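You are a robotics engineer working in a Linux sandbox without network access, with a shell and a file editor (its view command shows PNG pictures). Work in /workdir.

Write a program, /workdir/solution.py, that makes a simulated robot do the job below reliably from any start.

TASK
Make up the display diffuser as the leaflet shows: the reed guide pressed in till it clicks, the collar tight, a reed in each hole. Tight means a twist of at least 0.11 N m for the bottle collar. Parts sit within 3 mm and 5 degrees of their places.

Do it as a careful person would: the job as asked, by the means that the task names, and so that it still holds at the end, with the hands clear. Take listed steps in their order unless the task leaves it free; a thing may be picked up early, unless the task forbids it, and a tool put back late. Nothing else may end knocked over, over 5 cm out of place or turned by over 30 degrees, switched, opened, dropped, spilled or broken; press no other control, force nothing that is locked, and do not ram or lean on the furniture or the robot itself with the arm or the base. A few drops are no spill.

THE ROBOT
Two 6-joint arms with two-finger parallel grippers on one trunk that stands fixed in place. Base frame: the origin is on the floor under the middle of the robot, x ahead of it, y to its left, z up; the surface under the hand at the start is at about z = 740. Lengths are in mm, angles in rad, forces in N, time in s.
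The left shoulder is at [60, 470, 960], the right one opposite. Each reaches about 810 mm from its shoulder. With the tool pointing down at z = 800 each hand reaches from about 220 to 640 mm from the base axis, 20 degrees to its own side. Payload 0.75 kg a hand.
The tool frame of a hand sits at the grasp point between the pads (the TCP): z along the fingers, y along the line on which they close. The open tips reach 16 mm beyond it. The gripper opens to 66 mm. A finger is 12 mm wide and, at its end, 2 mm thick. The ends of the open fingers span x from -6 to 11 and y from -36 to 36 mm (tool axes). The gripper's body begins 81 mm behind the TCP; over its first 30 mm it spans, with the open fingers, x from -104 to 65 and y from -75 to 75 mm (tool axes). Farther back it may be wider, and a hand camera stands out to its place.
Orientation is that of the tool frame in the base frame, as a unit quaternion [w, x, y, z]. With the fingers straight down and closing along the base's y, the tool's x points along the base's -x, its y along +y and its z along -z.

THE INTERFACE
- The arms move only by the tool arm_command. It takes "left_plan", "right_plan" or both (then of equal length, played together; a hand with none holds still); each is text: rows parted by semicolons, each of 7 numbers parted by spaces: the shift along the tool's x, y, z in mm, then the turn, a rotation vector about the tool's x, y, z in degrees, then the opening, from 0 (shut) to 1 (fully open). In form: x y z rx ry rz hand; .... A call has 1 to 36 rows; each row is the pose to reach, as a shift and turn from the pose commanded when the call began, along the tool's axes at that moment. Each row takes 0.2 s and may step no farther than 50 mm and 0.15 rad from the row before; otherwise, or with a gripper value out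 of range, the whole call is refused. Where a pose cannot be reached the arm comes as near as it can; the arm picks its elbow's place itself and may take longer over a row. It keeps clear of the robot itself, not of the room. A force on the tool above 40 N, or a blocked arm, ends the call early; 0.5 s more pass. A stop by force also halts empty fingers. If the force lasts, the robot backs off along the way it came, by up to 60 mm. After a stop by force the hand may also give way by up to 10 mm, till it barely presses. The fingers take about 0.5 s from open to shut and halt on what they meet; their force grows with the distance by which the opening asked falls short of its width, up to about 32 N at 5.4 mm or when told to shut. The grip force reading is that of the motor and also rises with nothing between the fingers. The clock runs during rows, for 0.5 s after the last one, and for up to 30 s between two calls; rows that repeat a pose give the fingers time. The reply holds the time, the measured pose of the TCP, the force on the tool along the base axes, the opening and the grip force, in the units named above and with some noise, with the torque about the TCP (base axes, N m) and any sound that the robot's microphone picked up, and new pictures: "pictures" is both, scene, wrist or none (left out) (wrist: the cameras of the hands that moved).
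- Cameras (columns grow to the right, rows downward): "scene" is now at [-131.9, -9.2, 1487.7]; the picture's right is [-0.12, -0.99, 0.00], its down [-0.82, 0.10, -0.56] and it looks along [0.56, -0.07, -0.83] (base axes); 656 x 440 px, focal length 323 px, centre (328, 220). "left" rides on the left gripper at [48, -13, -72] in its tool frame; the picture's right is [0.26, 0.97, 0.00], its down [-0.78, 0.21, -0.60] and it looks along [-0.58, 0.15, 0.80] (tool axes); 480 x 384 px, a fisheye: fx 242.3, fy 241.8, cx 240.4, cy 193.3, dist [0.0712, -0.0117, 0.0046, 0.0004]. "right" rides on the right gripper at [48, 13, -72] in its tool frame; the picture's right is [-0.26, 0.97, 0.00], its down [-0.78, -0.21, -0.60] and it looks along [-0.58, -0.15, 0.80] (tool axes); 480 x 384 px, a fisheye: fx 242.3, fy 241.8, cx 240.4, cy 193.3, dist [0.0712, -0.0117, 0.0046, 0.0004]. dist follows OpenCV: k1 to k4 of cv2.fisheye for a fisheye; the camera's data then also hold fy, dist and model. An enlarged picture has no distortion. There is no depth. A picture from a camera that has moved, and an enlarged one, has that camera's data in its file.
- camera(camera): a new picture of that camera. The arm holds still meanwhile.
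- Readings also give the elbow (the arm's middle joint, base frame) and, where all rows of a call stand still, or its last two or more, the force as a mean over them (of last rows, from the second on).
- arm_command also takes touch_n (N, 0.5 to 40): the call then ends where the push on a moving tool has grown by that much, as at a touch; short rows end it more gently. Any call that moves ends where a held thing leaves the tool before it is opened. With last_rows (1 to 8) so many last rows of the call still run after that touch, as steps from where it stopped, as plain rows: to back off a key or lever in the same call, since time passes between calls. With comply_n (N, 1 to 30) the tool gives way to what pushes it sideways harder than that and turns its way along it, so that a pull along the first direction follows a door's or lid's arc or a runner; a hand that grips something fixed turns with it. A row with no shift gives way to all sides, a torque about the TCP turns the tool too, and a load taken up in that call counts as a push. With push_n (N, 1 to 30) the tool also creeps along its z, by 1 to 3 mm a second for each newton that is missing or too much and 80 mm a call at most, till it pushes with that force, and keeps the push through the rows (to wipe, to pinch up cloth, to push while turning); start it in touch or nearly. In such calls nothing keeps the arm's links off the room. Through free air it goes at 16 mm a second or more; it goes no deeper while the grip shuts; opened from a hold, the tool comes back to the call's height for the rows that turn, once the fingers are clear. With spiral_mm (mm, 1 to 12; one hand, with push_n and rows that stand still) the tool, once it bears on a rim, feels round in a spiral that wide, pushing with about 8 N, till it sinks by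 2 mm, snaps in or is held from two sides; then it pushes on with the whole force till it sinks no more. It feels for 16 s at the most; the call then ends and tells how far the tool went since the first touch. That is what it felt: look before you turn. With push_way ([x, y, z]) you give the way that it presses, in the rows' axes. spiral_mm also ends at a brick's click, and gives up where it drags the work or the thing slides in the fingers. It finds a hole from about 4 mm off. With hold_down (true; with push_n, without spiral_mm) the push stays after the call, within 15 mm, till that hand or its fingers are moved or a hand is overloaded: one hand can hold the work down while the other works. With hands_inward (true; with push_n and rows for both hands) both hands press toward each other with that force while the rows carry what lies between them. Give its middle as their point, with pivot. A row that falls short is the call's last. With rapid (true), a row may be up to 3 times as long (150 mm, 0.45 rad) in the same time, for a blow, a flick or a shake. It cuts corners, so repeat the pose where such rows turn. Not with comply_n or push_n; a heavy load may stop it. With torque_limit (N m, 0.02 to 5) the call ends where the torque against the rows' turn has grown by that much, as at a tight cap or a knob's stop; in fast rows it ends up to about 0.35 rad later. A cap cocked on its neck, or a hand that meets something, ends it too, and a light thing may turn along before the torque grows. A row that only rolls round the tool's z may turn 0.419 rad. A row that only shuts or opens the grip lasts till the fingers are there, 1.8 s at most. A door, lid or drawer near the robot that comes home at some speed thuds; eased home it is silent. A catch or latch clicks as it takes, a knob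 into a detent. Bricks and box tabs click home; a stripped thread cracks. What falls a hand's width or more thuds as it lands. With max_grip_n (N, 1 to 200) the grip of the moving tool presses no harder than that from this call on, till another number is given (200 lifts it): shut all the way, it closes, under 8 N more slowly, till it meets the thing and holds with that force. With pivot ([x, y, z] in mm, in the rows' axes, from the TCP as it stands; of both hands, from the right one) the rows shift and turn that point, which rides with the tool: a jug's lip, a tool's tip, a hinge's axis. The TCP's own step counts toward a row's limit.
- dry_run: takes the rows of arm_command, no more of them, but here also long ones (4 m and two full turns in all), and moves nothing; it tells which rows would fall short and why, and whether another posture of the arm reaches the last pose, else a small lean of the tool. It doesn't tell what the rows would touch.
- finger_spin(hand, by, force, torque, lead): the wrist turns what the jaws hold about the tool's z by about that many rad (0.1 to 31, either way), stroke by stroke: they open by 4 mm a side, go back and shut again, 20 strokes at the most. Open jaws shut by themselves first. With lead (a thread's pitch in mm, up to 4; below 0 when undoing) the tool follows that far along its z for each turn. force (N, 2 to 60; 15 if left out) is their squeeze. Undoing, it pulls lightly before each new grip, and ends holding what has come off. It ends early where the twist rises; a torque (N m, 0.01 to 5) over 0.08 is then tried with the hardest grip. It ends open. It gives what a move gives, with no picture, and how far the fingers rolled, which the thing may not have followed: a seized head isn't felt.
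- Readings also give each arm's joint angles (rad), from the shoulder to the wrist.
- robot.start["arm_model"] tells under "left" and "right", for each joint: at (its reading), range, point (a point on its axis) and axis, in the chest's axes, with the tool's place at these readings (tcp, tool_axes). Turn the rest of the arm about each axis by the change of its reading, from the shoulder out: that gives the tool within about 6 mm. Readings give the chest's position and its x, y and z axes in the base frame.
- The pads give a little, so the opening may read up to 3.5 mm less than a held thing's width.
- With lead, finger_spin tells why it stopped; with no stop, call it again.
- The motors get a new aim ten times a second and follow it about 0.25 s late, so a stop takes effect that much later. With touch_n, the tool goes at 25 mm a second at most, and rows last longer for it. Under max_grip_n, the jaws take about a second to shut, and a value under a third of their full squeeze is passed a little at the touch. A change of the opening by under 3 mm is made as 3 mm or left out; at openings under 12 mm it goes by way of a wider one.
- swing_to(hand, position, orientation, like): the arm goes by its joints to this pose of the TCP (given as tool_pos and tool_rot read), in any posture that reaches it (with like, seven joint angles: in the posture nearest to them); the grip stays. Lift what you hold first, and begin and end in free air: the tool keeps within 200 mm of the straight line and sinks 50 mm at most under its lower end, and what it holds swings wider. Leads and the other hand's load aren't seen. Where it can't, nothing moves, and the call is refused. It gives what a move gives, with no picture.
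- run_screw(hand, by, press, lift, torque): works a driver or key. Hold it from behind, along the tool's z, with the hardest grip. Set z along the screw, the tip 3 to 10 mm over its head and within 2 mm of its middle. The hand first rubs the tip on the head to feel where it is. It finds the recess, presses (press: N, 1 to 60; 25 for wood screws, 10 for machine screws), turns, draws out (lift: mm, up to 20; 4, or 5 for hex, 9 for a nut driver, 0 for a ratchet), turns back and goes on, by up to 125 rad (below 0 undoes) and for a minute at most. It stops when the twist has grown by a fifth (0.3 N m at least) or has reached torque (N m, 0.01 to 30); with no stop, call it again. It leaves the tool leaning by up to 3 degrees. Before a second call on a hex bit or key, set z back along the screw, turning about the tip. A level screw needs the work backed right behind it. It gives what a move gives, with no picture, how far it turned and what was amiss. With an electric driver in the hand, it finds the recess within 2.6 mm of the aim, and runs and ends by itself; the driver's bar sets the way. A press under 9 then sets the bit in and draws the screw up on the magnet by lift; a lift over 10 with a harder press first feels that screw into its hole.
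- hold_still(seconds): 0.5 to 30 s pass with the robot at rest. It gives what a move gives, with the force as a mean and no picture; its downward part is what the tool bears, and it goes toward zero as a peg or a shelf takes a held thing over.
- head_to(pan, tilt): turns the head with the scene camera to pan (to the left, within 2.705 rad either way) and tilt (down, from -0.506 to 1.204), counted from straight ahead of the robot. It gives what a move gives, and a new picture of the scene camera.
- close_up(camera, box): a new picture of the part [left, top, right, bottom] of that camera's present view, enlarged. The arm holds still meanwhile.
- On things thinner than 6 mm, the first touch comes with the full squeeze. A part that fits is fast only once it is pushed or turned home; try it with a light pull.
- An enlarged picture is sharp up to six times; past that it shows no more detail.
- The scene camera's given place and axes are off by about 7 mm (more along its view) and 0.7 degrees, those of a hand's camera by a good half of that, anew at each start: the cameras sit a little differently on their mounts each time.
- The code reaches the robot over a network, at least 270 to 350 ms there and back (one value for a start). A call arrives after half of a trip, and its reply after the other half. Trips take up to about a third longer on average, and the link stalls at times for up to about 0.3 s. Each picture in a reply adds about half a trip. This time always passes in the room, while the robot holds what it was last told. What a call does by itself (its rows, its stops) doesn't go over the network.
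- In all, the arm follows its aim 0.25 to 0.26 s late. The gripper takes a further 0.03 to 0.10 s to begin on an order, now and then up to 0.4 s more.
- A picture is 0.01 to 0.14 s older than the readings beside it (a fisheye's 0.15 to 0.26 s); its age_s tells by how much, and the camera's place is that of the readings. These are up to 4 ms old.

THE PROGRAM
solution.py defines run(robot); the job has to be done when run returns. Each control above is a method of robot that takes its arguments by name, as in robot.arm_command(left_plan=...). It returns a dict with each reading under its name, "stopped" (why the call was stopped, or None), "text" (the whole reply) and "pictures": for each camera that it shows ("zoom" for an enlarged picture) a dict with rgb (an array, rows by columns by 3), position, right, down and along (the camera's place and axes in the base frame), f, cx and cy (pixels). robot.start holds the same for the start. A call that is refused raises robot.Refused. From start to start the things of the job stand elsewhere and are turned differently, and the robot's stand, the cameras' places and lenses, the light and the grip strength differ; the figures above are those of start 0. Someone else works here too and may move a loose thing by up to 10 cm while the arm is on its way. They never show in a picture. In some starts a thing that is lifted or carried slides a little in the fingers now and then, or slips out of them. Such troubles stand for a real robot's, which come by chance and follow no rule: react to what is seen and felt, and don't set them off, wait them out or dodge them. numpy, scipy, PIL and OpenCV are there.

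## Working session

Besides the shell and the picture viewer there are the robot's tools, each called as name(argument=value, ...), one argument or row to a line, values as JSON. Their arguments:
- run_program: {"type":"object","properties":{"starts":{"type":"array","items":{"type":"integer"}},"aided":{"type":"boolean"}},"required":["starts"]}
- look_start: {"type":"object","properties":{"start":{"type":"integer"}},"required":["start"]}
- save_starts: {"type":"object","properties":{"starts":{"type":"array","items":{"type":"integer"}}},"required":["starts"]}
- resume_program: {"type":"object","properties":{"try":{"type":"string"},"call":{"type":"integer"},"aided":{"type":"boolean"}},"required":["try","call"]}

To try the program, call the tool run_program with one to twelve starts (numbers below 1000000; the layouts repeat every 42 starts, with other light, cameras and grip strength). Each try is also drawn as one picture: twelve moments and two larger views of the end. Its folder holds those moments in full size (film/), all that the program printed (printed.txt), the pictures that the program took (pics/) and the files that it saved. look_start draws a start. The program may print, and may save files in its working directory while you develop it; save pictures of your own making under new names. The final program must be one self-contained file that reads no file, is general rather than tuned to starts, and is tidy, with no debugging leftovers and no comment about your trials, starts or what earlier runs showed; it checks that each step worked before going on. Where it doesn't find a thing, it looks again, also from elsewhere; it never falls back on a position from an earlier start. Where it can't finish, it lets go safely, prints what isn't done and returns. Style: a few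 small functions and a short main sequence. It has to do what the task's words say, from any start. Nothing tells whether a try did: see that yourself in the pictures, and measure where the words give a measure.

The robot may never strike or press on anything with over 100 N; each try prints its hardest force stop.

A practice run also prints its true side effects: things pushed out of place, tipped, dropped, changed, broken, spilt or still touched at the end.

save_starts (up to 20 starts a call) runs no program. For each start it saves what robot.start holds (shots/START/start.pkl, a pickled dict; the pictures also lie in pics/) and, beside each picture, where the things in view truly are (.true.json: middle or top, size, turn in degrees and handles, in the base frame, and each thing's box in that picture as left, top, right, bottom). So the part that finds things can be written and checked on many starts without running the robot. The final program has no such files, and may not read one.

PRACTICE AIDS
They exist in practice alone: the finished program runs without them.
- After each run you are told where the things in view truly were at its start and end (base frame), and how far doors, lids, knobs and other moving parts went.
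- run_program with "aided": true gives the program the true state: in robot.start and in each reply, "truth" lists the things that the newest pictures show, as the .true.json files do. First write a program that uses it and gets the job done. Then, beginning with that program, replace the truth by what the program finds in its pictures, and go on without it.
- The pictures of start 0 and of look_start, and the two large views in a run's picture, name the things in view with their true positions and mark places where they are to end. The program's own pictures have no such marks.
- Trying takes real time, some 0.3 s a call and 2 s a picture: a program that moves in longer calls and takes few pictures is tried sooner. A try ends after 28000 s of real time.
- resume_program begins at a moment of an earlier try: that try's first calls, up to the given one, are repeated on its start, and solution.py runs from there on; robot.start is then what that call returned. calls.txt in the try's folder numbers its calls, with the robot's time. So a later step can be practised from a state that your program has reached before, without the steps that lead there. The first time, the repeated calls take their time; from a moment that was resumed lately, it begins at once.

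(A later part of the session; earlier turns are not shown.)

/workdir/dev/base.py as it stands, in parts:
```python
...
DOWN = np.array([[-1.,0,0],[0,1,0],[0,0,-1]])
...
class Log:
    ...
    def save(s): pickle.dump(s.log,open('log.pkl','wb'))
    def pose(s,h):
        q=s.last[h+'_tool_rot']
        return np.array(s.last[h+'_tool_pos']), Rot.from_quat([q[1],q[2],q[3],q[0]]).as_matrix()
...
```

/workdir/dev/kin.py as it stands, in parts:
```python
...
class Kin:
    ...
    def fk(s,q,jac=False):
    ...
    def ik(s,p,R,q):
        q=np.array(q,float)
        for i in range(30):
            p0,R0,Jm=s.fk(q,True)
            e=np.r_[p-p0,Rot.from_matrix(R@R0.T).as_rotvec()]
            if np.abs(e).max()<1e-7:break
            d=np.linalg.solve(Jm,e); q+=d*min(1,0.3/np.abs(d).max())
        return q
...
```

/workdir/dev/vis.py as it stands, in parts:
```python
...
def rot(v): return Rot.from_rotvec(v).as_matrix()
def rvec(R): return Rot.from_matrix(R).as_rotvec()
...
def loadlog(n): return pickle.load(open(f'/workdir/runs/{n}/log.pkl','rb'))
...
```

```bash
cd /workdir/dev; cat > a4.py <<'EOF'
from vis import *
from kin import *
from scipy.optimize import least_squares
D=pickle.load(open('/tmp/pnp.pkl','rb'))
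def grav(K,q):
    p,R,Jm=K.fk(q,True)
    # unit load at a point 80 mm behind tcp
    c=p-80*R[:,2]; Jc=Jm[:3]+np.cross(Jm[3:].T,c-p).T
    return -Jc[2]/300
for (run,h),rows in D.items():
    K=Kin(loadlog(run)[0][2]['arm_model'][h])
    rows=[r for r in rows if r[7]>190]
    pre=[]
    for q,p,R,cp,cR,tp,tR,n,e,F in rows:
        q=K.ik(p,R,q); pre.append((q,R.T@(cp-p),R.T@cR,tp,tR,grav(K,q),cR))
    cp0=np.mean([a[1] for a in pre],0); cR0=Rot.from_matrix([a[2] for a in pre]).mean().as_matrix()
    pre=[(K.ik(rows[i][1],a[6]@cR0.T,a[0]),)+a[1:] for i,a in enumerate(pre)]
    for mode in range(3):
        def res(x,raw=False):
            o=[]
            for q,_,_,tp,tR,g,_ in pre:
                p,R=K.fk(q+x[:6]*.03+(x[12:18]*.01*g if mode>0 else 0))
                if mode>1: p=p+x[18:21]*3; 
                cp=p+R@(cp0+x[6:9]*4); cR=R@rot(x[9:12]*.007)@cR0
                dr=rvec(cR@tR.T); 
                look=tR[:,2]*0+np.array([0,0,-250.])
                o.append(np.r_[cp-tp+np.cross(dr,look),np.degrees(dr)*4])
            o=np.array(o)
            return o if raw else np.r_[o.ravel()/0.3,x]
        s=least_squares(res,np.zeros(21),loss='soft_l1'); x=s.x; o=res(x,True)
        print(run,h,len(pre),mode,'dq',np.degrees(x[:6]*.03),'cam',x[6:9]*4,np.degrees(x[9:12]*.007),'c',np.degrees(x[12:18]*.01),x[18:]*3,'rms',o[:,:3].std(0),o[:,3:].std(0)/4)
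    print(cp0)
EOF
python3 a4.py
```

```text
004_start0 left 30 0 dq [-0.86 -1.58  1.25  3.62 -1.04 -1.1 ] cam [-6.43  2.75  7.32] [-0.08  0.66  0.04] c [0. 0. 0. 0. 0. 0.] [0. 0. 0.] rms [0.85 1.03 0.9 ] [0.05 0.11 0.1 ]
004_start0 left 30 1 dq [-0.88 -3.75  1.56  3.63 -0.93 -1.11] cam [-6.46  2.6   8.71] [-0.12  0.66  0.04] c [-0.    1.18 -0.33  2.8   0.06 -0.  ] [0. 0. 0.] rms [0.64 0.68 0.37] [0.12 0.09 0.11]
004_start0 left 30 2 dq [-1.   -0.1  -0.52  3.63 -0.83 -1.22] cam [-6.6   2.5   2.55] [-0.13  0.68  0.05] c [ 0.    0.15 -0.23 -0.05  0.03 -0.  ] [-5.75  4.47  0.3 ] rms [0.29 0.15 0.33] [0.05 0.1  0.11]
[ 47.6  -13.42 -72.61]
004_start0 right 31 0 dq [ 0.61  1.13 -1.27 -3.24  1.57  1.35] cam [ 2.99  0.72 -1.57] [0.15 0.3  0.06] c [0. 0. 0. 0. 0. 0.] [0. 0. 0.] rms [0.49 0.54 0.58] [0.13 0.08 0.14]
004_start0 right 31 1 dq [ 0.6   1.26 -0.8  -3.22  1.52  1.35] cam [ 3.01  0.77 -1.61] [0.14 0.27 0.06] c [ 0.   -0.1  -0.35  0.2   0.    0.  ] [0. 0. 0.] rms [0.49 0.57 0.58] [0.14 0.07 0.14]
004_start0 right 31 2 dq [ 0.49  1.27 -0.42 -3.23  1.21  1.27] cam [3.13 0.39 0.65] [0.09 0.25 0.06] c [-0.   -0.09 -0.38  0.9   0.03 -0.  ] [-1.14  0.74  4.08] rms [0.49 0.59 0.56] [0.13 0.06 0.12]
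[ 48.43  12.15 -73.03]
004_start11 left 29 0 dq [ 0.56  0.73 -1.36 -2.24  0.84  0.39] cam [-6.08  1.12  8.14] [-0.17  0.03 -0.02] c [0. 0. 0. 0. 0. 0.] [0. 0. 0.] rms [0.34 0.59 0.32] [0.05 0.09 0.12]
004_start11 left 29 1 dq [ 0.56  1.57  0.69 -2.22  0.62  0.39] cam [-6.05  1.22  7.07] [-0.15  0.01 -0.02] c [ 0.   -0.46 -1.81 -0.68  0.16  0.  ] [0. 0. 0.] rms [0.31 0.48 0.2 ] [0.05 0.1  0.1 ]
004_start11 left 29 2 dq [ 0.58  0.83  1.36 -2.22  0.6   0.41] cam [-6.    1.31  9.01] [-0.13  0.01 -0.02] c [-0.   -0.3  -2.   -0.03  0.26  0.  ] [ 0.7  -0.91  0.09] rms [0.32 0.43 0.2 ] [0.05 0.1  0.1 ]
[ 48.66 -13.4  -72.62]
004_start11 right 25 0 dq [-0.16 -1.86  1.57  2.38 -2.23  3.15] cam [ 3.39  1.6  -0.46] [0.43 0.31 0.08] c [0. 0. 0. 0. 0. 0.] [0. 0. 0.] rms [0.44 0.8  0.5 ] [0.04 0.09 0.06]
004_start11 right 25 1 dq [-0.16 -3.21  2.08  2.38 -2.19  3.15] cam [3.36 1.66 0.01] [0.45 0.31 0.08] c [ 0.    0.75 -0.53  1.02  0.05  0.  ] [0. 0. 0.] rms [0.37 0.68 0.25] [0.07 0.09 0.06]
004_start11 right 25 2 dq [-0.58 -0.15  0.37  2.4  -2.11  2.73] cam [ 3.36  1.72 -5.84] [0.46 0.31 0.07] c [-0.   -0.08 -0.5  -0.06 -0.12  0.  ] [-6.66 -2.75 -0.04] rms [0.28 0.27 0.18] [0.04 0.09 0.06]
[ 48.75  12.79 -72.99]
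```

```bash
cd /workdir/dev; cat > e3.py <<'EOF'
def run(robot):
    L=Log(robot); h='left'; K=Kin(robot.start['arm_model'][h])
    np.set_printoptions(precision=1)
    def qnow():
        p,R=L.pose(h); return K.ik(p,R,np.array(L.last[h+'_joint angles'])[J])
    st={}
    def swing(p,R):
        x,y,z,w=Rot.from_matrix(R).as_quat()
        r=L('swing_to',hand=h,position=[float(v) for v in p],orientation=[float(v) for v in (w,x,y,z)],like=L.last[h+'_joint angles'])
        st['q']=K.ik(np.array(p,float),R,qnow()); return r
    def path(qs,**kw):
        p0,R0=K.fk(st['q']); rows=[]
        for q in qs:
            p,R=K.fk(q); rows.append([*(R0.T@(p-p0)),*rvec(R0.T@R),1])
        st['q']=qs[-1]; return L.rows(h,rows,**kw)
    def show(t):
        p,R=L.pose(h); pc,Rc=K.fk(st['q'])
        q=qnow(); Jm=K.fk(q,True)[2]; tau=Jm[:3].T@L.last[h+'_contact_force']/1000+Jm[3:].T@L.last[h+'_wrist_torque']
        print(t,'%.1f'%L.last['time'],'q-cmd',(q-st['q'])*1000,'dp',p-pc,'tau',tau*[1,1,1,10,10,10])
    try:
        r=swing([390,130,920],DOWN); print(r['text']); show('swing'); q0=st['q'].copy()
        for N in (2,8):
            for rep in range(3):
                for sg in (1,-1):
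                    a=sg*0.03*np.array([1,1,-1,1,1,1])
                    path([q0+a]*3+[q0+a*(1-k/N) for k in range(1,N+1)]); show('ramp %d %d'%(N,sg))
                    if rep==2:
                        for i in range(2): L('hold_still',seconds=2); show('   hold')
        for per in (1,2):
          for rep in range(4):
            sg=(-1)**rep; a=sg*0.03*np.array([1,1,-1,1,1,1]); n=12
            path([q0+a*(-1)**k*(1-k/n) for k in range(n+1) for _ in range(per)]); show('dither %d'%per)
          L('hold_still',seconds=3); show('   hold')
        for d in ([3,0,0],[0,3,0],[0,0,3],[0,0,0]):
            swing(np.array([390,130,920])+d,DOWN); show('swing')
        for j in range(6):
            q0=st['q'].copy(); qs=qnow(); out=[]
            for k in list(range(1,13))+list(range(11,-13,-1)):
                q=q0.copy(); q[j]+=k*0.002; path([q]); out.append((qnow()-q0)[j]*1000)
            print('joint',j,np.array(out)); path([q0])
    finally: L.save()
EOF
cat base.py kin.py e3.py > ../solution.py
```

```text
(no output)
```

run_program(
  starts=[0,6],
)

```text
start 0: the program ran to its end; ended at 351 s after 257 calls; force stops 0; side effects: none; picture: runs/005_start0/film.png
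truly, at the start (base frame, mm): diffuser bottle middle [420.0, 200.0, 792.0], turned -90.0 degrees; diffuser reed middle [336.0, -140.0, 762.0], turned -180.0 degrees; diffuser reed middle [358.0, -140.0, 762.0], turned -180.0 degrees; diffuser reed middle [380.0, -140.0, 762.0], turned -180.0 degrees; diffuser reed middle [402.0, -140.0, 762.0], turned -180.0 degrees; diffuser reed middle [424.0, -140.0, 762.0], turned -180.0 degrees; reed guide middle [355.0, 200.0, 756.0], turned -56.0 degrees; bottle collar middle [411.0, 271.0, 761.0], turned 16.0 degrees; diffuser parts board middle [380.0, 50.0, 751.0], turned -90.0 degrees; teak plinth middle [390.0, 70.0, 761.0], turned -90.0 degrees
truly, at the end (base frame, mm): diffuser bottle middle [420.0, 200.0, 792.0], turned -90.0 degrees; diffuser reed middle [336.0, -140.0, 762.0], turned -180.0 degrees; diffuser reed middle [358.0, -140.0, 762.0], turned -180.0 degrees; diffuser reed middle [380.0, -140.0, 762.0], turned -180.0 degrees; diffuser reed middle [402.0, -140.0, 762.0], turned -180.0 degrees; diffuser reed middle [424.0, -140.0, 762.0], turned -180.0 degrees; reed guide middle [355.0, 200.0, 756.0], turned -56.0 degrees; bottle collar middle [411.0, 271.0, 761.0], turned 16.0 degrees; teak plinth middle [390.0, 70.0, 761.0], turned -90.0 degrees; diffuser parts board middle [380.0, 50.0, 751.0], turned -90.0 degrees; diffuser leaflet middle [733.0, 41.0, 873.0], turned -95.0 degrees
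1.4 17.2  7.3  0.4  3.8 -1.5] dp [ -2.1   3.  -10.2] tau [ 0.3 -0.2  0.1  1.6  2.1  0.6]
   hold 72.4 q-cmd [-1.5 16.   9.2  0.3  0.2 -1.6] dp [ -1.9   2.9 -10.2] tau [0.2 0.2 0.3 1.1 1.9 0.1]
dither 2 78.5 q-cmd [ 0.1 20.3  9.  -1.   3.3 -3.6] dp [ -2.8   3.1 -12.1] tau [ 0.1  0.7  0.9  0.7  4.1 -0. ]
dither 2 84.6 q-cmd [ 0.3 17.9  7.5 -4.1  1.5 -2.6] dp [ -1.8   2.8 -10.6] tau [-0.3 -0.2 -0.1 -1.3 -0.4  0.5]
dither 2 90.7 q-cmd [ 0.9 23.1  8.8 -1.  -2.2  3.2] dp [ -2.4   2.1 -13.4] tau [-0.   0.1 -0.4 -0.6 -3.3  0.3]
dither 2 96.8 q-cmd [ 2.2 18.  14.4 -1.  -5.5  0.5] dp [ -3.3   2.2 -12.6] tau [ 0.2  0.3  0.1  0.7 -0.7  0.3]
   hold 100.7 q-cmd [ 2.  18.  13.7 -1.  -4.8  0.3] dp [ -3.2   2.2 -12.4] tau [-0.2  0.  -0.  -1.  -0.6  0.4]
swing 101.9 q-cmd [ 3.  11.9 14.7  1.8  0.3 -1.5] dp [-4.6  2.2 -9.8] tau [ 0.3  0.9  2.   1.1 10.6  0.2]
swing 103.0 q-cmd [ 1.9 25.4  0.2  0.3  2.7 -2.2] dp [ -1.9   0.6 -12. ] tau [-0.1 -0.1 -1.2 -0.7 -8.5 -0.1]
swing 104.1 q-cmd [-2.4 20.7 16.4  0.4 -0.3 -6.5] dp [ -3.1   4.7 -14.4] tau [0.3 0.7 1.  0.9 3.6 0. ]
swing 105.2 q-cmd [-2.  18.  10.2  0.3  2.9 -6.1] dp [ -2.4   3.7 -11.4] tau [-0.4  0.5  0.7 -1.7  3.3  0.3]
joint 0 [ -2.   -1.2  -0.6   2.2   7.1   8.    7.9  11.   13.2  16.7  16.9  20.   20.2  20.3  20.5  20.9  20.   16.   14.3  13.3  12.6   9.3   7.1   5.    2.8   0.8  -2.9  -5.6  -7.7  -9.6 -12.7 -12.9 -14.8
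 -17.8 -19.8 -21.6]
joint 1 [16.2 16.6 17.  17.8 17.  16.8 18.2 18.8 22.9 23.1 27.6 27.6 27.7 28.9 29.3 28.5 28.  28.8 28.5 29.1 29.  29.4 28.  27.7 27.6 26.9 28.4 24.  23.8 20.6 19.9 19.  18.4 17.3 17.5 11. ]
joint 2 [  5.7   4.9   6.8   8.9  11.   11.9  17.6  17.1  22.3  23.8  26.4  29.8  28.6  28.6  28.2  27.   24.5  24.1  23.1  18.   20.9  19.6  16.4  15.7  14.9  13.8   3.6   2.6   1.5  -5.1  -2.4  -3.6  -4.2
  -4.3 -11.6 -12.8]
joint 3 [ -2.6  -2.6  -2.6  -2.6   9.2   9.2  10.6  10.7  10.7  12.1  16.6  16.6  16.6  16.6  16.6  16.6  16.6  18.   13.6   7.8   4.8   4.8   4.8   3.3  -5.6  -5.6  -5.6  -5.6  -5.6 -13.  -13.  -14.4 -14.4
 -14.4 -23.3 -23.3]
joint 4 [  0.7   0.5   0.5  13.4  15.7  15.7  15.7  15.3  15.1  15.5  15.2  20.1  21.7  21.7  13.7  13.7  13.7  13.7  17.4  13.6  11.9  10.5   1.2  -0.7  -0.7  -0.4   0.2  -5.9  -6.   -5.8  -5.2 -15.7 -12.9
 -12.6 -14.4 -17.3]
joint 5 [ -1.   -1.    0.9   1.    0.9   0.9   5.8  10.9  10.9  10.9  13.9  15.9  15.9  15.9  16.8  16.8  16.8  16.6  12.7  12.7   9.8   9.8   3.8   3.5   3.5  -2.4  -2.4  -2.4 -10.4 -10.4 -10.4 -12.5 -12.5
 -14.3 -18.4 -18.3]

start 6: the program ran to its end; ended at 332 s after 257 calls; force stops 0; side effects: none; picture: runs/005_start6/film.png
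truly, at the start (base frame, mm): diffuser bottle middle [445.0, 164.0, 788.0], turned -14.0 degrees; diffuser reed middle [286.0, -190.0, 762.0], turned -180.0 degrees; diffuser reed middle [308.0, -190.0, 762.0], turned -180.0 degrees; diffuser reed middle [330.0, -190.0, 762.0], turned -180.0 degrees; diffuser reed middle [352.0, -190.0, 762.0], turned -180.0 degrees; diffuser reed middle [374.0, -190.0, 762.0], turned -180.0 degrees; reed guide middle [346.0, 123.0, 756.0], turned -29.0 degrees; bottle collar middle [270.0, 216.0, 761.0], turned -71.0 degrees; teak plinth middle [340.0, 20.0, 761.0], turned -90.0 degrees; diffuser parts board middle [330.0, 0.0, 751.0], turned -90.0 degrees; diffuser leaflet middle [658.0, -79.0, 873.0], turned -76.0 degrees
truly, at the end (base frame, mm): diffuser bottle middle [445.0, 164.0, 788.0], turned -14.0 degrees; diffuser reed middle [286.0, -190.0, 762.0], turned -180.0 degrees; diffuser reed middle [308.0, -190.0, 762.0], turned -180.0 degrees; diffuser reed middle [330.0, -190.0, 762.0], turned -180.0 degrees; diffuser reed middle [352.0, -190.0, 762.0], turned -180.0 degrees; diffuser reed middle [374.0, -190.0, 762.0], turned -180.0 degrees; reed guide middle [346.0, 123.0, 756.0], turned -29.0 degrees; bottle collar middle [270.0, 216.0, 761.0], turned -71.0 degrees; teak plinth middle [340.0, 20.0, 761.0], turned -90.0 degrees; diffuser parts board middle [330.0, 0.0, 751.0], turned -90.0 degrees; diffuser leaflet middle [658.0, -79.0, 873.0], turned -76.0 degrees
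-1.4 21.5  0.1  0.3  1.  -5.5] dp [ -0.4   1.3 -10.2] tau [-0.  -0.3 -1.1  0.1 -6.8  0.5]
   hold 70.6 q-cmd [-1.3 20.1  3.4  0.3 -0.9 -5.3] dp [ -0.8   1.6 -10.5] tau [ 0.1 -0.8 -1.3 -0.1 -6.1 -0.2]
dither 2 76.7 q-cmd [-2.3 27.5  5.3 -2.6 -1.6 -3.6] dp [ -0.6   2.9 -14.5] tau [-0.2 -0.1 -1.2 -1.1 -8.8 -0.7]
dither 2 82.7 q-cmd [ 1.4 17.5  8.3  0.4  2.5 -0.7] dp [ -3.1   2.1 -10.6] tau [0.6 0.4 0.3 2.4 0.1 0.4]
dither 2 88.7 q-cmd [ 0.5 20.3 11.3 -1.  -1.9  2.8] dp [ -2.7   2.7 -12.8] tau [0.1 0.5 0.4 0.3 0.6 0.1]
dither 2 94.8 q-cmd [ 1.8 15.8 16.3  0.5 -3.9  1.6] dp [ -3.9   2.7 -12.1] tau [ 0.1  0.1  0.3  0.6  1.5 -0.4]
   hold 98.6 q-cmd [ 2.2 15.7 15.4 -1.  -4.2  2.5] dp [ -3.6   2.5 -11.8] tau [-0.   0.2  0.4 -0.2  2.5 -0.4]
swing 99.6 q-cmd [ 6.   8.1 22.3  0.4 -5.   5.8] dp [ -6.1   2.1 -10.2] tau [ 0.1  0.8  2.1  0.6 11.9  0.3]
swing 100.6 q-cmd [ 6.  23.1  3.9  0.4 -1.6  5.9] dp [ -3.4  -0.7 -12. ] tau [ 0.2 -0.3 -1.5  0.6 -9.5  0.2]
swing 101.7 q-cmd [ 1.3 16.8 24.4 -0.9 -8.7  1.6] dp [ -4.5   4.  -14.9] tau [ 0.4  1.   1.   1.9  2.9 -0. ]
swing 102.7 q-cmd [ 1.2 13.  15.   0.5  0.3  1. ] dp [ -3.9   3.1 -10.4] tau [-0.1  0.7  1.3 -0.3  7.   0. ]
joint 0 [  1.2   1.2   1.3   6.1   7.9  10.6  10.9  11.   12.7  14.8  19.4  22.4  23.1  23.1  23.1  22.4  17.9  16.8  14.   12.2  13.2  12.9  11.9   7.7   2.3   2.5   2.2  -1.1  -2.3  -6.   -6.6 -11.3 -11.3
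 -12.4 -16.2 -20.8]
joint 1 [16.8 18.  17.6 17.6 17.3 17.8 18.8 19.2 18.7 18.4 25.4 26.5 27.4 29.8 29.3 29.5 28.7 29.2 29.3 29.7 30.2 29.1 29.2 29.2 28.4 28.  27.7 22.1 21.9 21.4 21.3 17.8 17.6 16.7 16.4 15.1]
joint 2 [  9.2   7.2   7.5   6.5  11.7  17.6  19.3  19.5  26.3  28.8  29.2  29.   29.9  29.4  29.8  28.8  29.9  29.4  27.9  23.2  22.   17.   14.9  15.1   8.9   7.8   8.4   5.1  -2.4  -2.8  -1.7  -2.6  -2.8
  -3.  -10.3 -12.1]
joint 3 [ -2.6  -2.6  -2.6   4.9   6.2   6.3  13.7  13.6  13.6  13.6  13.6  25.4  22.5  22.5  22.5  19.6  19.6  16.6  12.2   9.2   7.8   4.8   4.8   0.4   0.4  -2.6  -4.1  -5.6  -7.1  -8.6 -14.5 -14.4 -15.8
 -17.4 -20.3 -20.3]
joint 4 [  6.4   6.8   3.4  10.9   8.8  10.5  10.5  14.7  17.5  19.5  18.5  22.   21.4  22.5  22.8  17.6  17.5  18.6  15.9  16.4  13.4  12.    6.7   6.8   3.2   1.1   1.1  -7.1  -7.1  -7.4  -9.3 -11.  -11.
 -11.  -17.2 -17.2]
joint 5 [  0.1   4.1   4.1   3.9   6.6   6.4   5.3   4.3  16.1  17.9  18.1  17.5  17.5  18.4  17.3  19.3  19.3  19.3  15.5  15.6  15.6  15.6   6.9   4.2   4.3  -0.4  -0.4  -0.2  -0.2  -7.3  -9.   -9.2  -9.
  -9.  -15.8 -19.8]
```

```bash
cd /workdir; sed -n '1,200p' runs/005_start0/printed.txt | grep -v -E "^(right|chest|head|left_)"; echo; grep -E "^(ramp|dither|swing|joint|   hold| )" runs/005_start6/printed.txt
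```

```text
time: 1.3
swing 1.3 q-cmd [-1.5  6.3 10.  -2.7  3.6 -6.7] dp [-1.8  3.6 -5.8] tau [-0.2  0.1  0.6 -0.7  4.6 -0.2]
ramp 2 1 3.1 q-cmd [ 7.1 32.5  0.2 -3.5  5.6 12.1] dp [ -3.8   0.1 -15.4] tau [ -0.3   0.3  -1.6  -0.6 -13.7   0.4]
ramp 2 -1 5.0 q-cmd [ -4.    5.7  19.6  -4.3  -4.1 -10.7] dp [-1.6  5.5 -8.3] tau [ 0.3  0.1  1.4  0.4  9.5 -0.7]
ramp 2 1 6.9 q-cmd [ 0.1 29.8  5.   3.5 -0.9  3.1] dp [ -2.4   1.4 -15.5] tau [  0.   -0.1  -1.8   0.8 -13.2   0.6]
ramp 2 -1 8.9 q-cmd [ -4.4  -0.2  27.6  -4.3  -9.  -11.1] dp [-2.2  6.4 -7.8] tau [ 0.1  0.7  1.7 -0.6 10.1 -0.7]
ramp 2 1 10.8 q-cmd [ 2.3 31.8 -3.5 -0.7  9.9  8.5] dp [ -2.4   1.1 -14. ] tau [  0.2   0.1  -1.5   1.9 -11.4   0.6]
   hold 13.7 q-cmd [ 1.9 31.1 -2.3 -0.7  9.4  6.1] dp [ -2.4   1.4 -14. ] tau [-0.   0.1 -1.3  0.5 -9.7  0.7]
   hold 16.5 q-cmd [ 2.1 29.  -0.3 -2.3  8.1  4.7] dp [ -2.4   1.7 -13.6] tau [-0.1 -0.  -1.   0.5 -7.4  0.6]
ramp 2 -1 18.4 q-cmd [-1.4  6.3 18.  -7.2 -3.  -7.4] dp [-1.9  4.9 -8.1] tau [-0.4  0.4  2.  -2.4 12.9 -0.4]
   hold 21.3 q-cmd [-1.2  7.  16.1 -7.2 -1.8 -7.1] dp [-1.8  4.6 -7.9] tau [ 0.   0.1  1.3 -0.6  9.1 -1. ]
   hold 24.2 q-cmd [-1.3  7.5 14.6 -5.7 -2.2 -5.7] dp [-1.6  4.1 -7.7] tau [-0.1  0.3  1.2 -0.9  7.6 -0.5]
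ramp 8 1 27.3 q-cmd [ 1.7 37.6 -3.7  5.1  4.2  4.2] dp [ -2.4  -0.1 -16.7] tau [  0.6  -0.   -1.7   3.1 -12.8   0.5]
ramp 8 -1 30.4 q-cmd [-3.4  8.6 14.9 -8.6 -0.8 -6.9] dp [-0.8  5.5 -8.3] tau [ 0.1  0.2  1.2 -0.5  7.9 -0.8]
ramp 8 1 33.5 q-cmd [ 1.1 35.9 -3.2  5.2  8.3  3.6] dp [ -2.8   0.7 -16. ] tau [ -0.1   0.3  -1.4   0.1 -12.    0.6]
ramp 8 -1 36.6 q-cmd [-5.8  8.5 16.5 -1.3  1.9 -9.4] dp [-1.7  6.  -8.7] tau [-0.7  0.7  2.1 -3.6 11.9 -0.3]
ramp 8 1 39.9 q-cmd [ 4.  31.4  2.6  3.6 -0.2  4.9] dp [ -3.4  -0.2 -15.6] tau [  0.5   0.3  -1.7   2.7 -14.3   0.6]
   hold 42.8 q-cmd [ 4.  29.3  5.4  0.6 -0.8  1.9] dp [ -3.4   0.6 -15.4] tau [-0.1  0.6 -0.3 -0.  -5.5  0.3]
   hold 45.7 q-cmd [ 3.7 28.9  4.8  0.6  0.3  1.6] dp [ -3.3   0.7 -15. ] tau [-0.2  0.1 -0.8 -0.1 -6.8  0.4]
ramp 8 -1 48.8 q-cmd [ -5.2   8.2  19.1  -2.8  -4.6 -10.4] dp [-1.3  5.6 -9.3] tau [-0.3  0.4  1.8 -1.8 11.7 -0.4]
   hold 51.7 q-cmd [-2.7  8.9 17.8 -5.7 -4.1 -7. ] dp [-1.6  5.  -9.3] tau [ 0.2  0.2  1.5  0.4  9.9 -0.5]
   hold 54.6 q-cmd [-2.2 10.  15.7 -5.7 -3.  -6.6] dp [-1.5  4.6 -9.2] tau [-0.7  0.   1.3 -3.7  9.4 -0.5]
dither 1 58.1 q-cmd [-2.3 19.7 14.4 -1.1 -4.4 -3.9] dp [ -2.    3.9 -13.4] tau [-0.2  0.7  0.6 -0.8  0.8 -0.2]
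dither 1 61.6 q-cmd [-0.4 19.8  1.2 -1.2  0.3 -2. ] dp [-0.6  1.2 -9.7] tau [ 0.1  0.2 -0.5 -0.  -4.3 -0.2]
dither 1 65.0 q-cmd [-2.3 20.9 14.8  0.4 -4.7 -4.4] dp [ -2.3   3.8 -14.1] tau [ 0.   0.6 -0.   0.2 -3.2  0.2]
dither 1 68.5 q-cmd [-1.4 17.2  7.3  0.4  3.8 -1.5] dp [ -2.1   3.  -10.2] tau [ 0.3 -0.2  0.1  1.6  2.1  0.6]
   hold 72.4 q-cmd [-1.5 16.   9.2  0.3  0.2 -1.6] dp [ -1.9   2.9 -10.2] tau [0.2 0.2 0.3 1.1 1.9 0.1]
dither 2 78.5 q-cmd [ 0.1 20.3  9.  -1.   3.3 -3.6] dp [ -2.8   3.1 -12.1] tau [ 0.1  0.7  0.9  0.7  4.1 -0. ]
dither 2 84.6 q-cmd [ 0.3 17.9  7.5 -4.1  1.5 -2.6] dp [ -1.8   2.8 -10.6] tau [-0.3 -0.2 -0.1 -1.3 -0.4  0.5]
dither 2 90.7 q-cmd [ 0.9 23.1  8.8 -1.  -2.2  3.2] dp [ -2.4   2.1 -13.4] tau [-0.   0.1 -0.4 -0.6 -3.3  0.3]
dither 2 96.8 q-cmd [ 2.2 18.  14.4 -1.  -5.5  0.5] dp [ -3.3   2.2 -12.6] tau [ 0.2  0.3  0.1  0.7 -0.7  0.3]
   hold 100.7 q-cmd [ 2.  18.  13.7 -1.  -4.8  0.3] dp [ -3.2   2.2 -12.4] tau [-0.2  0.  -0.  -1.  -0.6  0.4]
swing 101.9 q-cmd [ 3.  11.9 14.7  1.8  0.3 -1.5] dp [-4.6  2.2 -9.8] tau [ 0.3  0.9  2.   1.1 10.6  0.2]
swing 103.0 q-cmd [ 1.9 25.4  0.2  0.3  2.7 -2.2] dp [ -1.9   0.6 -12. ] tau [-0.1 -0.1 -1.2 -0.7 -8.5 -0.1]
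swing 104.1 q-cmd [-2.4 20.7 16.4  0.4 -0.3 -6.5] dp [ -3.1   4.7 -14.4] tau [0.3 0.7 1.  0.9 3.6 0. ]
swing 105.2 q-cmd [-2.  18.  10.2  0.3  2.9 -6.1] dp [ -2.4   3.7 -11.4] tau [-0.4  0.5  0.7 -1.7  3.3  0.3]
joint 0 [ -2.   -1.2  -0.6   2.2   7.1   8.    7.9  11.   13.2  16.7  16.9  20.   20.2  20.3  20.5  20.9  20.   16.   14.3  13.3  12.6   9.3   7.1   5.    2.8   0.8  -2.9  -5.6  -7.7  -9.6 -12.7 -12.9 -14.8
 -17.8 -19.8 -21.6]
joint 1 [16.2 16.6 17.  17.8 17.  16.8 18.2 18.8 22.9 23.1 27.6 27.6 27.7 28.9 29.3 28.5 28.  28.8 28.5 29.1 29.  29.4 28.  27.7 27.6 26.9 28.4 24.  23.8 20.6 19.9 19.  18.4 17.3 17.5 11. ]
joint 2 [  5.7   4.9   6.8   8.9  11.   11.9  17.6  17.1  22.3  23.8  26.4  29.8  28.6  28.6  28.2  27.   24.5  24.1  23.1  18.   20.9  19.6  16.4  15.7  14.9  13.8   3.6   2.6   1.5  -5.1  -2.4  -3.6  -4.2
  -4.3 -11.6 -12.8]
joint 3 [ -2.6  -2.6  -2.6  -2.6   9.2   9.2  10.6  10.7  10.7  12.1  16.6  16.6  16.6  16.6  16.6  16.6  16.6  18.   13.6   7.8   4.8   4.8   4.8   3.3  -5.6  -5.6  -5.6  -5.6  -5.6 -13.  -13.  -14.4 -14.4
 -14.4 -23.3 -23.3]
joint 4 [  0.7   0.5   0.5  13.4  15.7  15.7  15.7  15.3  15.1  15.5  15.2  20.1  21.7  21.7  13.7  13.7  13.7  13.7  17.4  13.6  11.9  10.5   1.2  -0.7  -0.7  -0.4   0.2  -5.9  -6.   -5.8  -5.2 -15.7 -12.9
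 -12.6 -14.4 -17.3]
joint 5 [ -1.   -1.    0.9   1.    0.9   0.9   5.8  10.9  10.9  10.9  13.9  15.9  15.9  15.9  16.8  16.8  16.8  16.6  12.7  12.7   9.8   9.8   3.8   3.5   3.5  -2.4  -2.4  -2.4 -10.4 -10.4 -10.4 -12.5 -12.5
 -14.3 -18.4 -18.3]

swing 1.2 q-cmd [ 1.1  7.1 -0.2  0.2  4.4  3.1] dp [-1.2  0.4 -3.3] tau [-0.3 -0.4 -0.5 -0.7 -1.7  0.6]
ramp 2 1 3.0 q-cmd [ 6.3 36.9 -4.4  0.8  7.   4.1] dp [ -3.6  -0.8 -16.2] tau [  0.   -0.6  -2.1   1.3 -13.6   0.8]
ramp 2 -1 4.8 q-cmd [-1.4  8.  22.5 -5.7 -7.8 -5.8] dp [ -2.4   5.  -10.2] tau [ 0.3  0.3  1.8  0.6 11.5 -0.7]
ramp 2 1 6.6 q-cmd [ 3.9 34.3 -2.1  0.8  4.6  7.7] dp [ -2.8  -0.  -15.6] tau [ -0.3  -0.3  -1.9  -0.3 -12.5   0.6]
ramp 2 -1 8.4 q-cmd [-3.1  8.7 15.1 -4.2  0.3 -5.9] dp [-1.7  5.  -8.4] tau [-0.2  0.6  1.8 -1.6 10.6 -0.7]
ramp 2 1 10.3 q-cmd [ 3.  29.5  5.1  0.7 -0.7  6.7] dp [ -3.    0.9 -15.4] tau [  0.1  -0.   -1.9   1.  -14.1   0.7]
   hold 13.1 q-cmd [ 2.7 29.8  4.  -0.8  1.6  4.9] dp [ -2.8   1.3 -15.2] tau [  0.    0.6  -0.9   0.9 -10.    0.5]
   hold 15.9 q-cmd [ 2.5 28.8  4.7 -0.8  1.9  4.8] dp [ -2.9   1.5 -14.9] tau [ -0.   -0.6  -1.6   0.5 -10.    0.4]
ramp 2 -1 17.7 q-cmd [-4.1  4.7 17.1 -5.7  3.6 -6.5] dp [-1.9  6.3 -7.1] tau [-0.3  0.4  2.  -1.9 13.1 -0.5]
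   hold 20.5 q-cmd [-4.3  4.8 16.4 -4.2  2.9 -7.1] dp [-1.8  5.9 -6.9] tau [-0.2  0.1  1.5 -1.7 10.6 -0.7]
   hold 23.3 q-cmd [-4.   6.  13.7 -4.2  4.4 -6.8] dp [-1.6  5.5 -6.7] tau [-0.2  0.4  1.1 -1.4  6.5 -0.6]
ramp 8 1 26.5 q-cmd [ 6.9 35.2 -1.1  0.9  5.5  8.6] dp [ -4.2  -0.6 -16.3] tau [  0.6  -0.1  -1.7   3.4 -11.7   0.8]
ramp 8 -1 29.6 q-cmd [-7.1  4.8 25.1 -2.8 -7.2 -6.3] dp [-1.4  7.  -9.4] tau [-0.3  0.8  2.1 -2.2 11.8 -0.6]
ramp 8 1 32.6 q-cmd [ 7.2 35.7 -3.4 -0.7  5.9  3.4] dp [ -3.7  -0.9 -15.9] tau [  0.3  -0.5  -2.    1.9 -12.6   0.6]
ramp 8 -1 35.7 q-cmd [-4.3  6.1 20.1  0.3 -3.6 -2.4] dp [-2.3  5.2 -8.6] tau [-0.   0.8  2.2 -1.  12.3 -0.9]
ramp 8 1 38.7 q-cmd [ 5.5 34.2 -0.9  3.6  3.4  0.4] dp [ -3.8  -0.8 -15.9] tau [  0.   -0.3  -2.    0.5 -13.7  -0.1]
   hold 41.5 q-cmd [ 5.3 32.4  1.7  2.1  1.2  0.7] dp [ -3.7  -0.4 -15.8] tau [ -0.   -0.3  -1.8  -0.1 -11.6  -0.1]
   hold 44.4 q-cmd [ 5.4 31.3  2.9  2.1  1.1  0.7] dp [ -3.9  -0.2 -15.6] tau [  0.1   0.1  -1.3   0.7 -10.1   0.2]
ramp 8 -1 47.5 q-cmd [-5.2  9.8 17.1 -2.7 -1.4 -2.5] dp [-1.4  5.7 -9.5] tau [-0.2  0.   1.5 -1.7 11.  -0.6]
   hold 50.3 q-cmd [-4.8 11.2 13.8 -2.7  0.5 -2. ] dp [-1.2  5.2 -9.2] tau [ 0.3 -0.   1.4  0.6 10.5 -0.5]
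   hold 53.1 q-cmd [-3.5 12.4 11.8 -4.1 -0.1 -0.3] dp [-1.   4.5 -9.2] tau [-0.1  0.7  1.8 -1.7 10.6 -1. ]
dither 1 56.5 q-cmd [ 3.1 22.4 15.1  0.7  2.1 -1.1] dp [ -5.2   3.1 -14.8] tau [ 0.2  0.4  1.1  0.1  6.3 -0.1]
dither 1 59.9 q-cmd [-4.5 22.7  6.2 -1.2 -2.  -8.2] dp [  0.    3.4 -12.5] tau [-0.1  0.1 -0.1 -0.5 -1.8 -0.5]
dither 1 63.4 q-cmd [ 0.5 21.   9.4  1.9 -0.8 -4. ] dp [ -2.9   2.1 -12.6] tau [ 0.   0.4 -0.4  0.1 -5.   0.4]
dither 1 66.8 q-cmd [-1.4 21.5  0.1  0.3  1.  -5.5] dp [ -0.4   1.3 -10.2] tau [-0.  -0.3 -1.1  0.1 -6.8  0.5]
   hold 70.6 q-cmd [-1.3 20.1  3.4  0.3 -0.9 -5.3] dp [ -0.8   1.6 -10.5] tau [ 0.1 -0.8 -1.3 -0.1 -6.1 -0.2]
dither 2 76.7 q-cmd [-2.3 27.5  5.3 -2.6 -1.6 -3.6] dp [ -0.6   2.9 -14.5] tau [-0.2 -0.1 -1.2 -1.1 -8.8 -0.7]
dither 2 82.7 q-cmd [ 1.4 17.5  8.3  0.4  2.5 -0.7] dp [ -3.1   2.1 -10.6] tau [0.6 0.4 0.3 2.4 0.1 0.4]
dither 2 88.7 q-cmd [ 0.5 20.3 11.3 -1.  -1.9  2.8] dp [ -2.7   2.7 -12.8] tau [0.1 0.5 0.4 0.3 0.6 0.1]
dither 2 94.8 q-cmd [ 1.8 15.8 16.3  0.5 -3.9  1.6] dp [ -3.9   2.7 -12.1] tau [ 0.1  0.1  0.3  0.6  1.5 -0.4]
   hold 98.6 q-cmd [ 2.2 15.7 15.4 -1.  -4.2  2.5] dp [ -3.6   2.5 -11.8] tau [-0.   0.2  0.4 -0.2  2.5 -0.4]
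swing 99.6 q-cmd [ 6.   8.1 22.3  0.4 -5.   5.8] dp [ -6.1   2.1 -10.2] tau [ 0.1  0.8  2.1  0.6 11.9  0.3]
swing 100.6 q-cmd [ 6.  23.1  3.9  0.4 -1.6  5.9] dp [ -3.4  -0.7 -12. ] tau [ 0.2 -0.3 -1.5  0.6 -9.5  0.2]
swing 101.7 q-cmd [ 1.3 16.8 24.4 -0.9 -8.7  1.6] dp [ -4.5   4.  -14.9] tau [ 0.4  1.   1.   1.9  2.9 -0. ]
swing 102.7 q-cmd [ 1.2 13.  15.   0.5  0.3  1. ] dp [ -3.9   3.1 -10.4] tau [-0.1  0.7  1.3 -0.3  7.   0. ]
joint 0 [  1.2   1.2   1.3   6.1   7.9  10.6  10.9  11.   12.7  14.8  19.4  22.4  23.1  23.1  23.1  22.4  17.9  16.8  14.   12.2  13.2  12.9  11.9   7.7   2.3   2.5   2.2  -1.1  -2.3  -6.   -6.6 -11.3 -11.3
 -12.4 -16.2 -20.8]
joint 1 [16.8 18.  17.6 17.6 17.3 17.8 18.8 19.2 18.7 18.4 25.4 26.5 27.4 29.8 29.3 29.5 28.7 29.2 29.3 29.7 30.2 29.1 29.2 29.2 28.4 28.  27.7 22.1 21.9 21.4 21.3 17.8 17.6 16.7 16.4 15.1]
joint 2 [  9.2   7.2   7.5   6.5  11.7  17.6  19.3  19.5  26.3  28.8  29.2  29.   29.9  29.4  29.8  28.8  29.9  29.4  27.9  23.2  22.   17.   14.9  15.1   8.9   7.8   8.4   5.1  -2.4  -2.8  -1.7  -2.6  -2.8
  -3.  -10.3 -12.1]
joint 3 [ -2.6  -2.6  -2.6   4.9   6.2   6.3  13.7  13.6  13.6  13.6  13.6  25.4  22.5  22.5  22.5  19.6  19.6  16.6  12.2   9.2   7.8   4.8   4.8   0.4   0.4  -2.6  -4.1  -5.6  -7.1  -8.6 -14.5 -14.4 -15.8
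 -17.4 -20.3 -20.3]
joint 4 [  6.4   6.8   3.4  10.9   8.8  10.5  10.5  14.7  17.5  19.5  18.5  22.   21.4  22.5  22.8  17.6  17.5  18.6  15.9  16.4  13.4  12.    6.7   6.8   3.2   1.1   1.1  -7.1  -7.1  -7.4  -9.3 -11.  -11.
 -11.  -17.2 -17.2]
joint 5 [  0.1   4.1   4.1   3.9   6.6   6.4   5.3   4.3  16.1  17.9  18.1  17.5  17.5  18.4  17.3  19.3  19.3  19.3  15.5  15.6  15.6  15.6   6.9   4.2   4.3  -0.4  -0.4  -0.2  -0.2  -7.3  -9.   -9.2  -9.
  -9.  -15.8 -19.8]
```

```bash
cd /workdir/dev; python3 - <<'EOF'
from kin import *
import pickle
np.set_printoptions(precision=3)
for s in (0,7):
  st=pickle.load(open(f'../shots/{s}/start.pkl','rb'))
  for h in ('left','right'):
    K=Kin(st['arm_model'][h]); q=np.zeros(6)
    R=np.eye(3);t=np.zeros(3)
    for i in range(6):
        print(h,i,R@K.pt[i]+t,R@K.ax[i],K.range[i])
        r=Rot.from_rotvec(K.ax[i]*(q[i]-K.at[i])).as_matrix(); t=t+R@(K.pt[i]-r@K.pt[i]);R=R@r
    print(*K.fk(q))
log=pickle.load(open('../runs/004_start0/log.pkl','rb'))
print([r['text'] for n,k,r in log if n=='camera'][0]); print([r['text'] for n,k,r in log if n=='hold_still'][0]);print([r['text'] for n,k,r in log if n=='close_up'][0])
import scipy,cv2; print(scipy.__version__,cv2.__version__,np.__version__)
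EOF
```

```text
left 0 [ 60.  470.  911.9] [ 0.  0. -1.] [-3.054  3.054]
left 1 [ 60. 470. 960.] [0. 1. 0.] [-1.815  1.222]
left 2 [ 119.49   469.999 1260.033] [ 0.  1. -0.] [0.035 3.107]
left 3 [ 119.524  470.023 1460.101] [ 0. -0. -1.] [-3.054  3.054]
left 4 [ 119.54   469.97  1560.059] [ 0.  1. -0.] [-1.833  2.199]
left 5 [ 119.517  469.957 1664.78 ] [ 0.  0. -1.] [-3.054  3.054]
[ 119.454  469.955 1759.798] [[ 1.     0.001 -0.001]
 [-0.001  1.    -0.   ]
 [ 0.001  0.     1.   ]]
right 0 [  60. -470.  912.] [0. 0. 1.] [-3.054  3.054]
right 1 [  60. -470.  960.] [0. 1. 0.] [-1.815  1.222]
right 2 [ 119.533 -470.065 1259.987] [0. 1. 0.] [0.035 3.107]
right 3 [ 119.488 -469.976 1460.003] [-0.  0.  1.] [-3.054  3.054]
right 4 [ 119.47  -470.032 1559.964] [-0.  1. -0.] [-1.833  2.199]
right 5 [ 119.404 -470.007 1664.787] [-0.  0.  1.] [-3.054  3.054]
[ 119.318 -470.001 1759.707] [[ 1.    -0.001 -0.001]
 [ 0.001  1.     0.   ]
 [ 0.001 -0.     1.   ]]
left 0 [ 60.  470.  911.9] [ 0.  0. -1.] [-3.054  3.054]
left 1 [ 60. 470. 960.] [0. 1. 0.] [-1.815  1.222]
left 2 [ 119.485  470.04  1259.995] [ 0.  1. -0.] [0.035 3.107]
left 3 [ 119.532  470.004 1460.073] [ 0. -0. -1.] [-3.054  3.054]
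left 4 [ 119.493  470.026 1560.029] [ 0.  1. -0.] [-1.833  2.199]
left 5 [ 119.453  469.979 1664.765] [ 0. -0. -1.] [-3.054  3.054]
[ 119.398  470.058 1759.799] [[ 1.     0.001 -0.001]
 [-0.001  1.     0.   ]
 [ 0.001 -0.     1.   ]]
right 0 [  60. -470.  912.] [0. 0. 1.] [-3.054  3.054]
right 1 [  60. -470.  960.] [0. 1. 0.] [-1.815  1.222]
right 2 [ 119.53  -469.996 1260.034] [0. 1. 0.] [0.035 3.107]
right 3 [ 119.498 -469.961 1460.065] [-0.  0.  1.] [-3.054  3.054]
right 4 [ 119.533 -469.992 1560.083] [0. 1. 0.] [-1.833  2.199]
right 5 [ 119.578 -470.028 1664.802] [0. 0. 1.] [-3.054  3.054]
[ 119.488 -470.025 1759.817] [[ 1.    -0.001 -0.001]
 [ 0.001  1.     0.   ]
 [ 0.001 -0.     1.   ]]
taken
time: 5.8
left_tool_pos: [391.1, 69.2, 998.9]
left_tool_rot: [0.002, 0.001, 1.0, 0.002]
left_contact_force: [-5.5, 6.4, -2.6]
left_mean force: [-5.09, 6.79, -2.5]
left_wrist_torque: [-0.06, -0.03, -0.07]
left_gripper_width: 66.0
left_grip_force: 0.1
left_joint angles: [0.881, 0.613, 0.0, 0.866, -0.003, 1.665, 0.88]
left_elbow: [201.0, 299.0, 1170.9]
right_tool_pos: [300.1, -398.1, 1048.5]
right_tool_rot: [-0.001, 0.002, 1.0, 0.005]
right_contact_force: [2.5, 1.7, 0.7]
right_mean force: [2.73, 1.46, 1.01]
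right_wrist_torque: [-0.02, -0.07, -0.05]
right_gripper_width: 66.0
right_grip_force: 0.0
right_joint angles: [0.283, -0.358, 0.0, 1.974, 0.01, 1.525, 0.284]
right_elbow: [12.9, -484.1, 1261.9]
chest position: [-0.1, 0.1, 960.1]
chest axes: [[1.0, 0.0, 0.0], [0.0, 1.0, 0.0], [0.0, 0.0, 1.0]]
head pan, tilt: [-0.122, 0.976]
1.70 times; it has an f, cx and cy of its own
1.16.1 4.12.0 2.3.5
```

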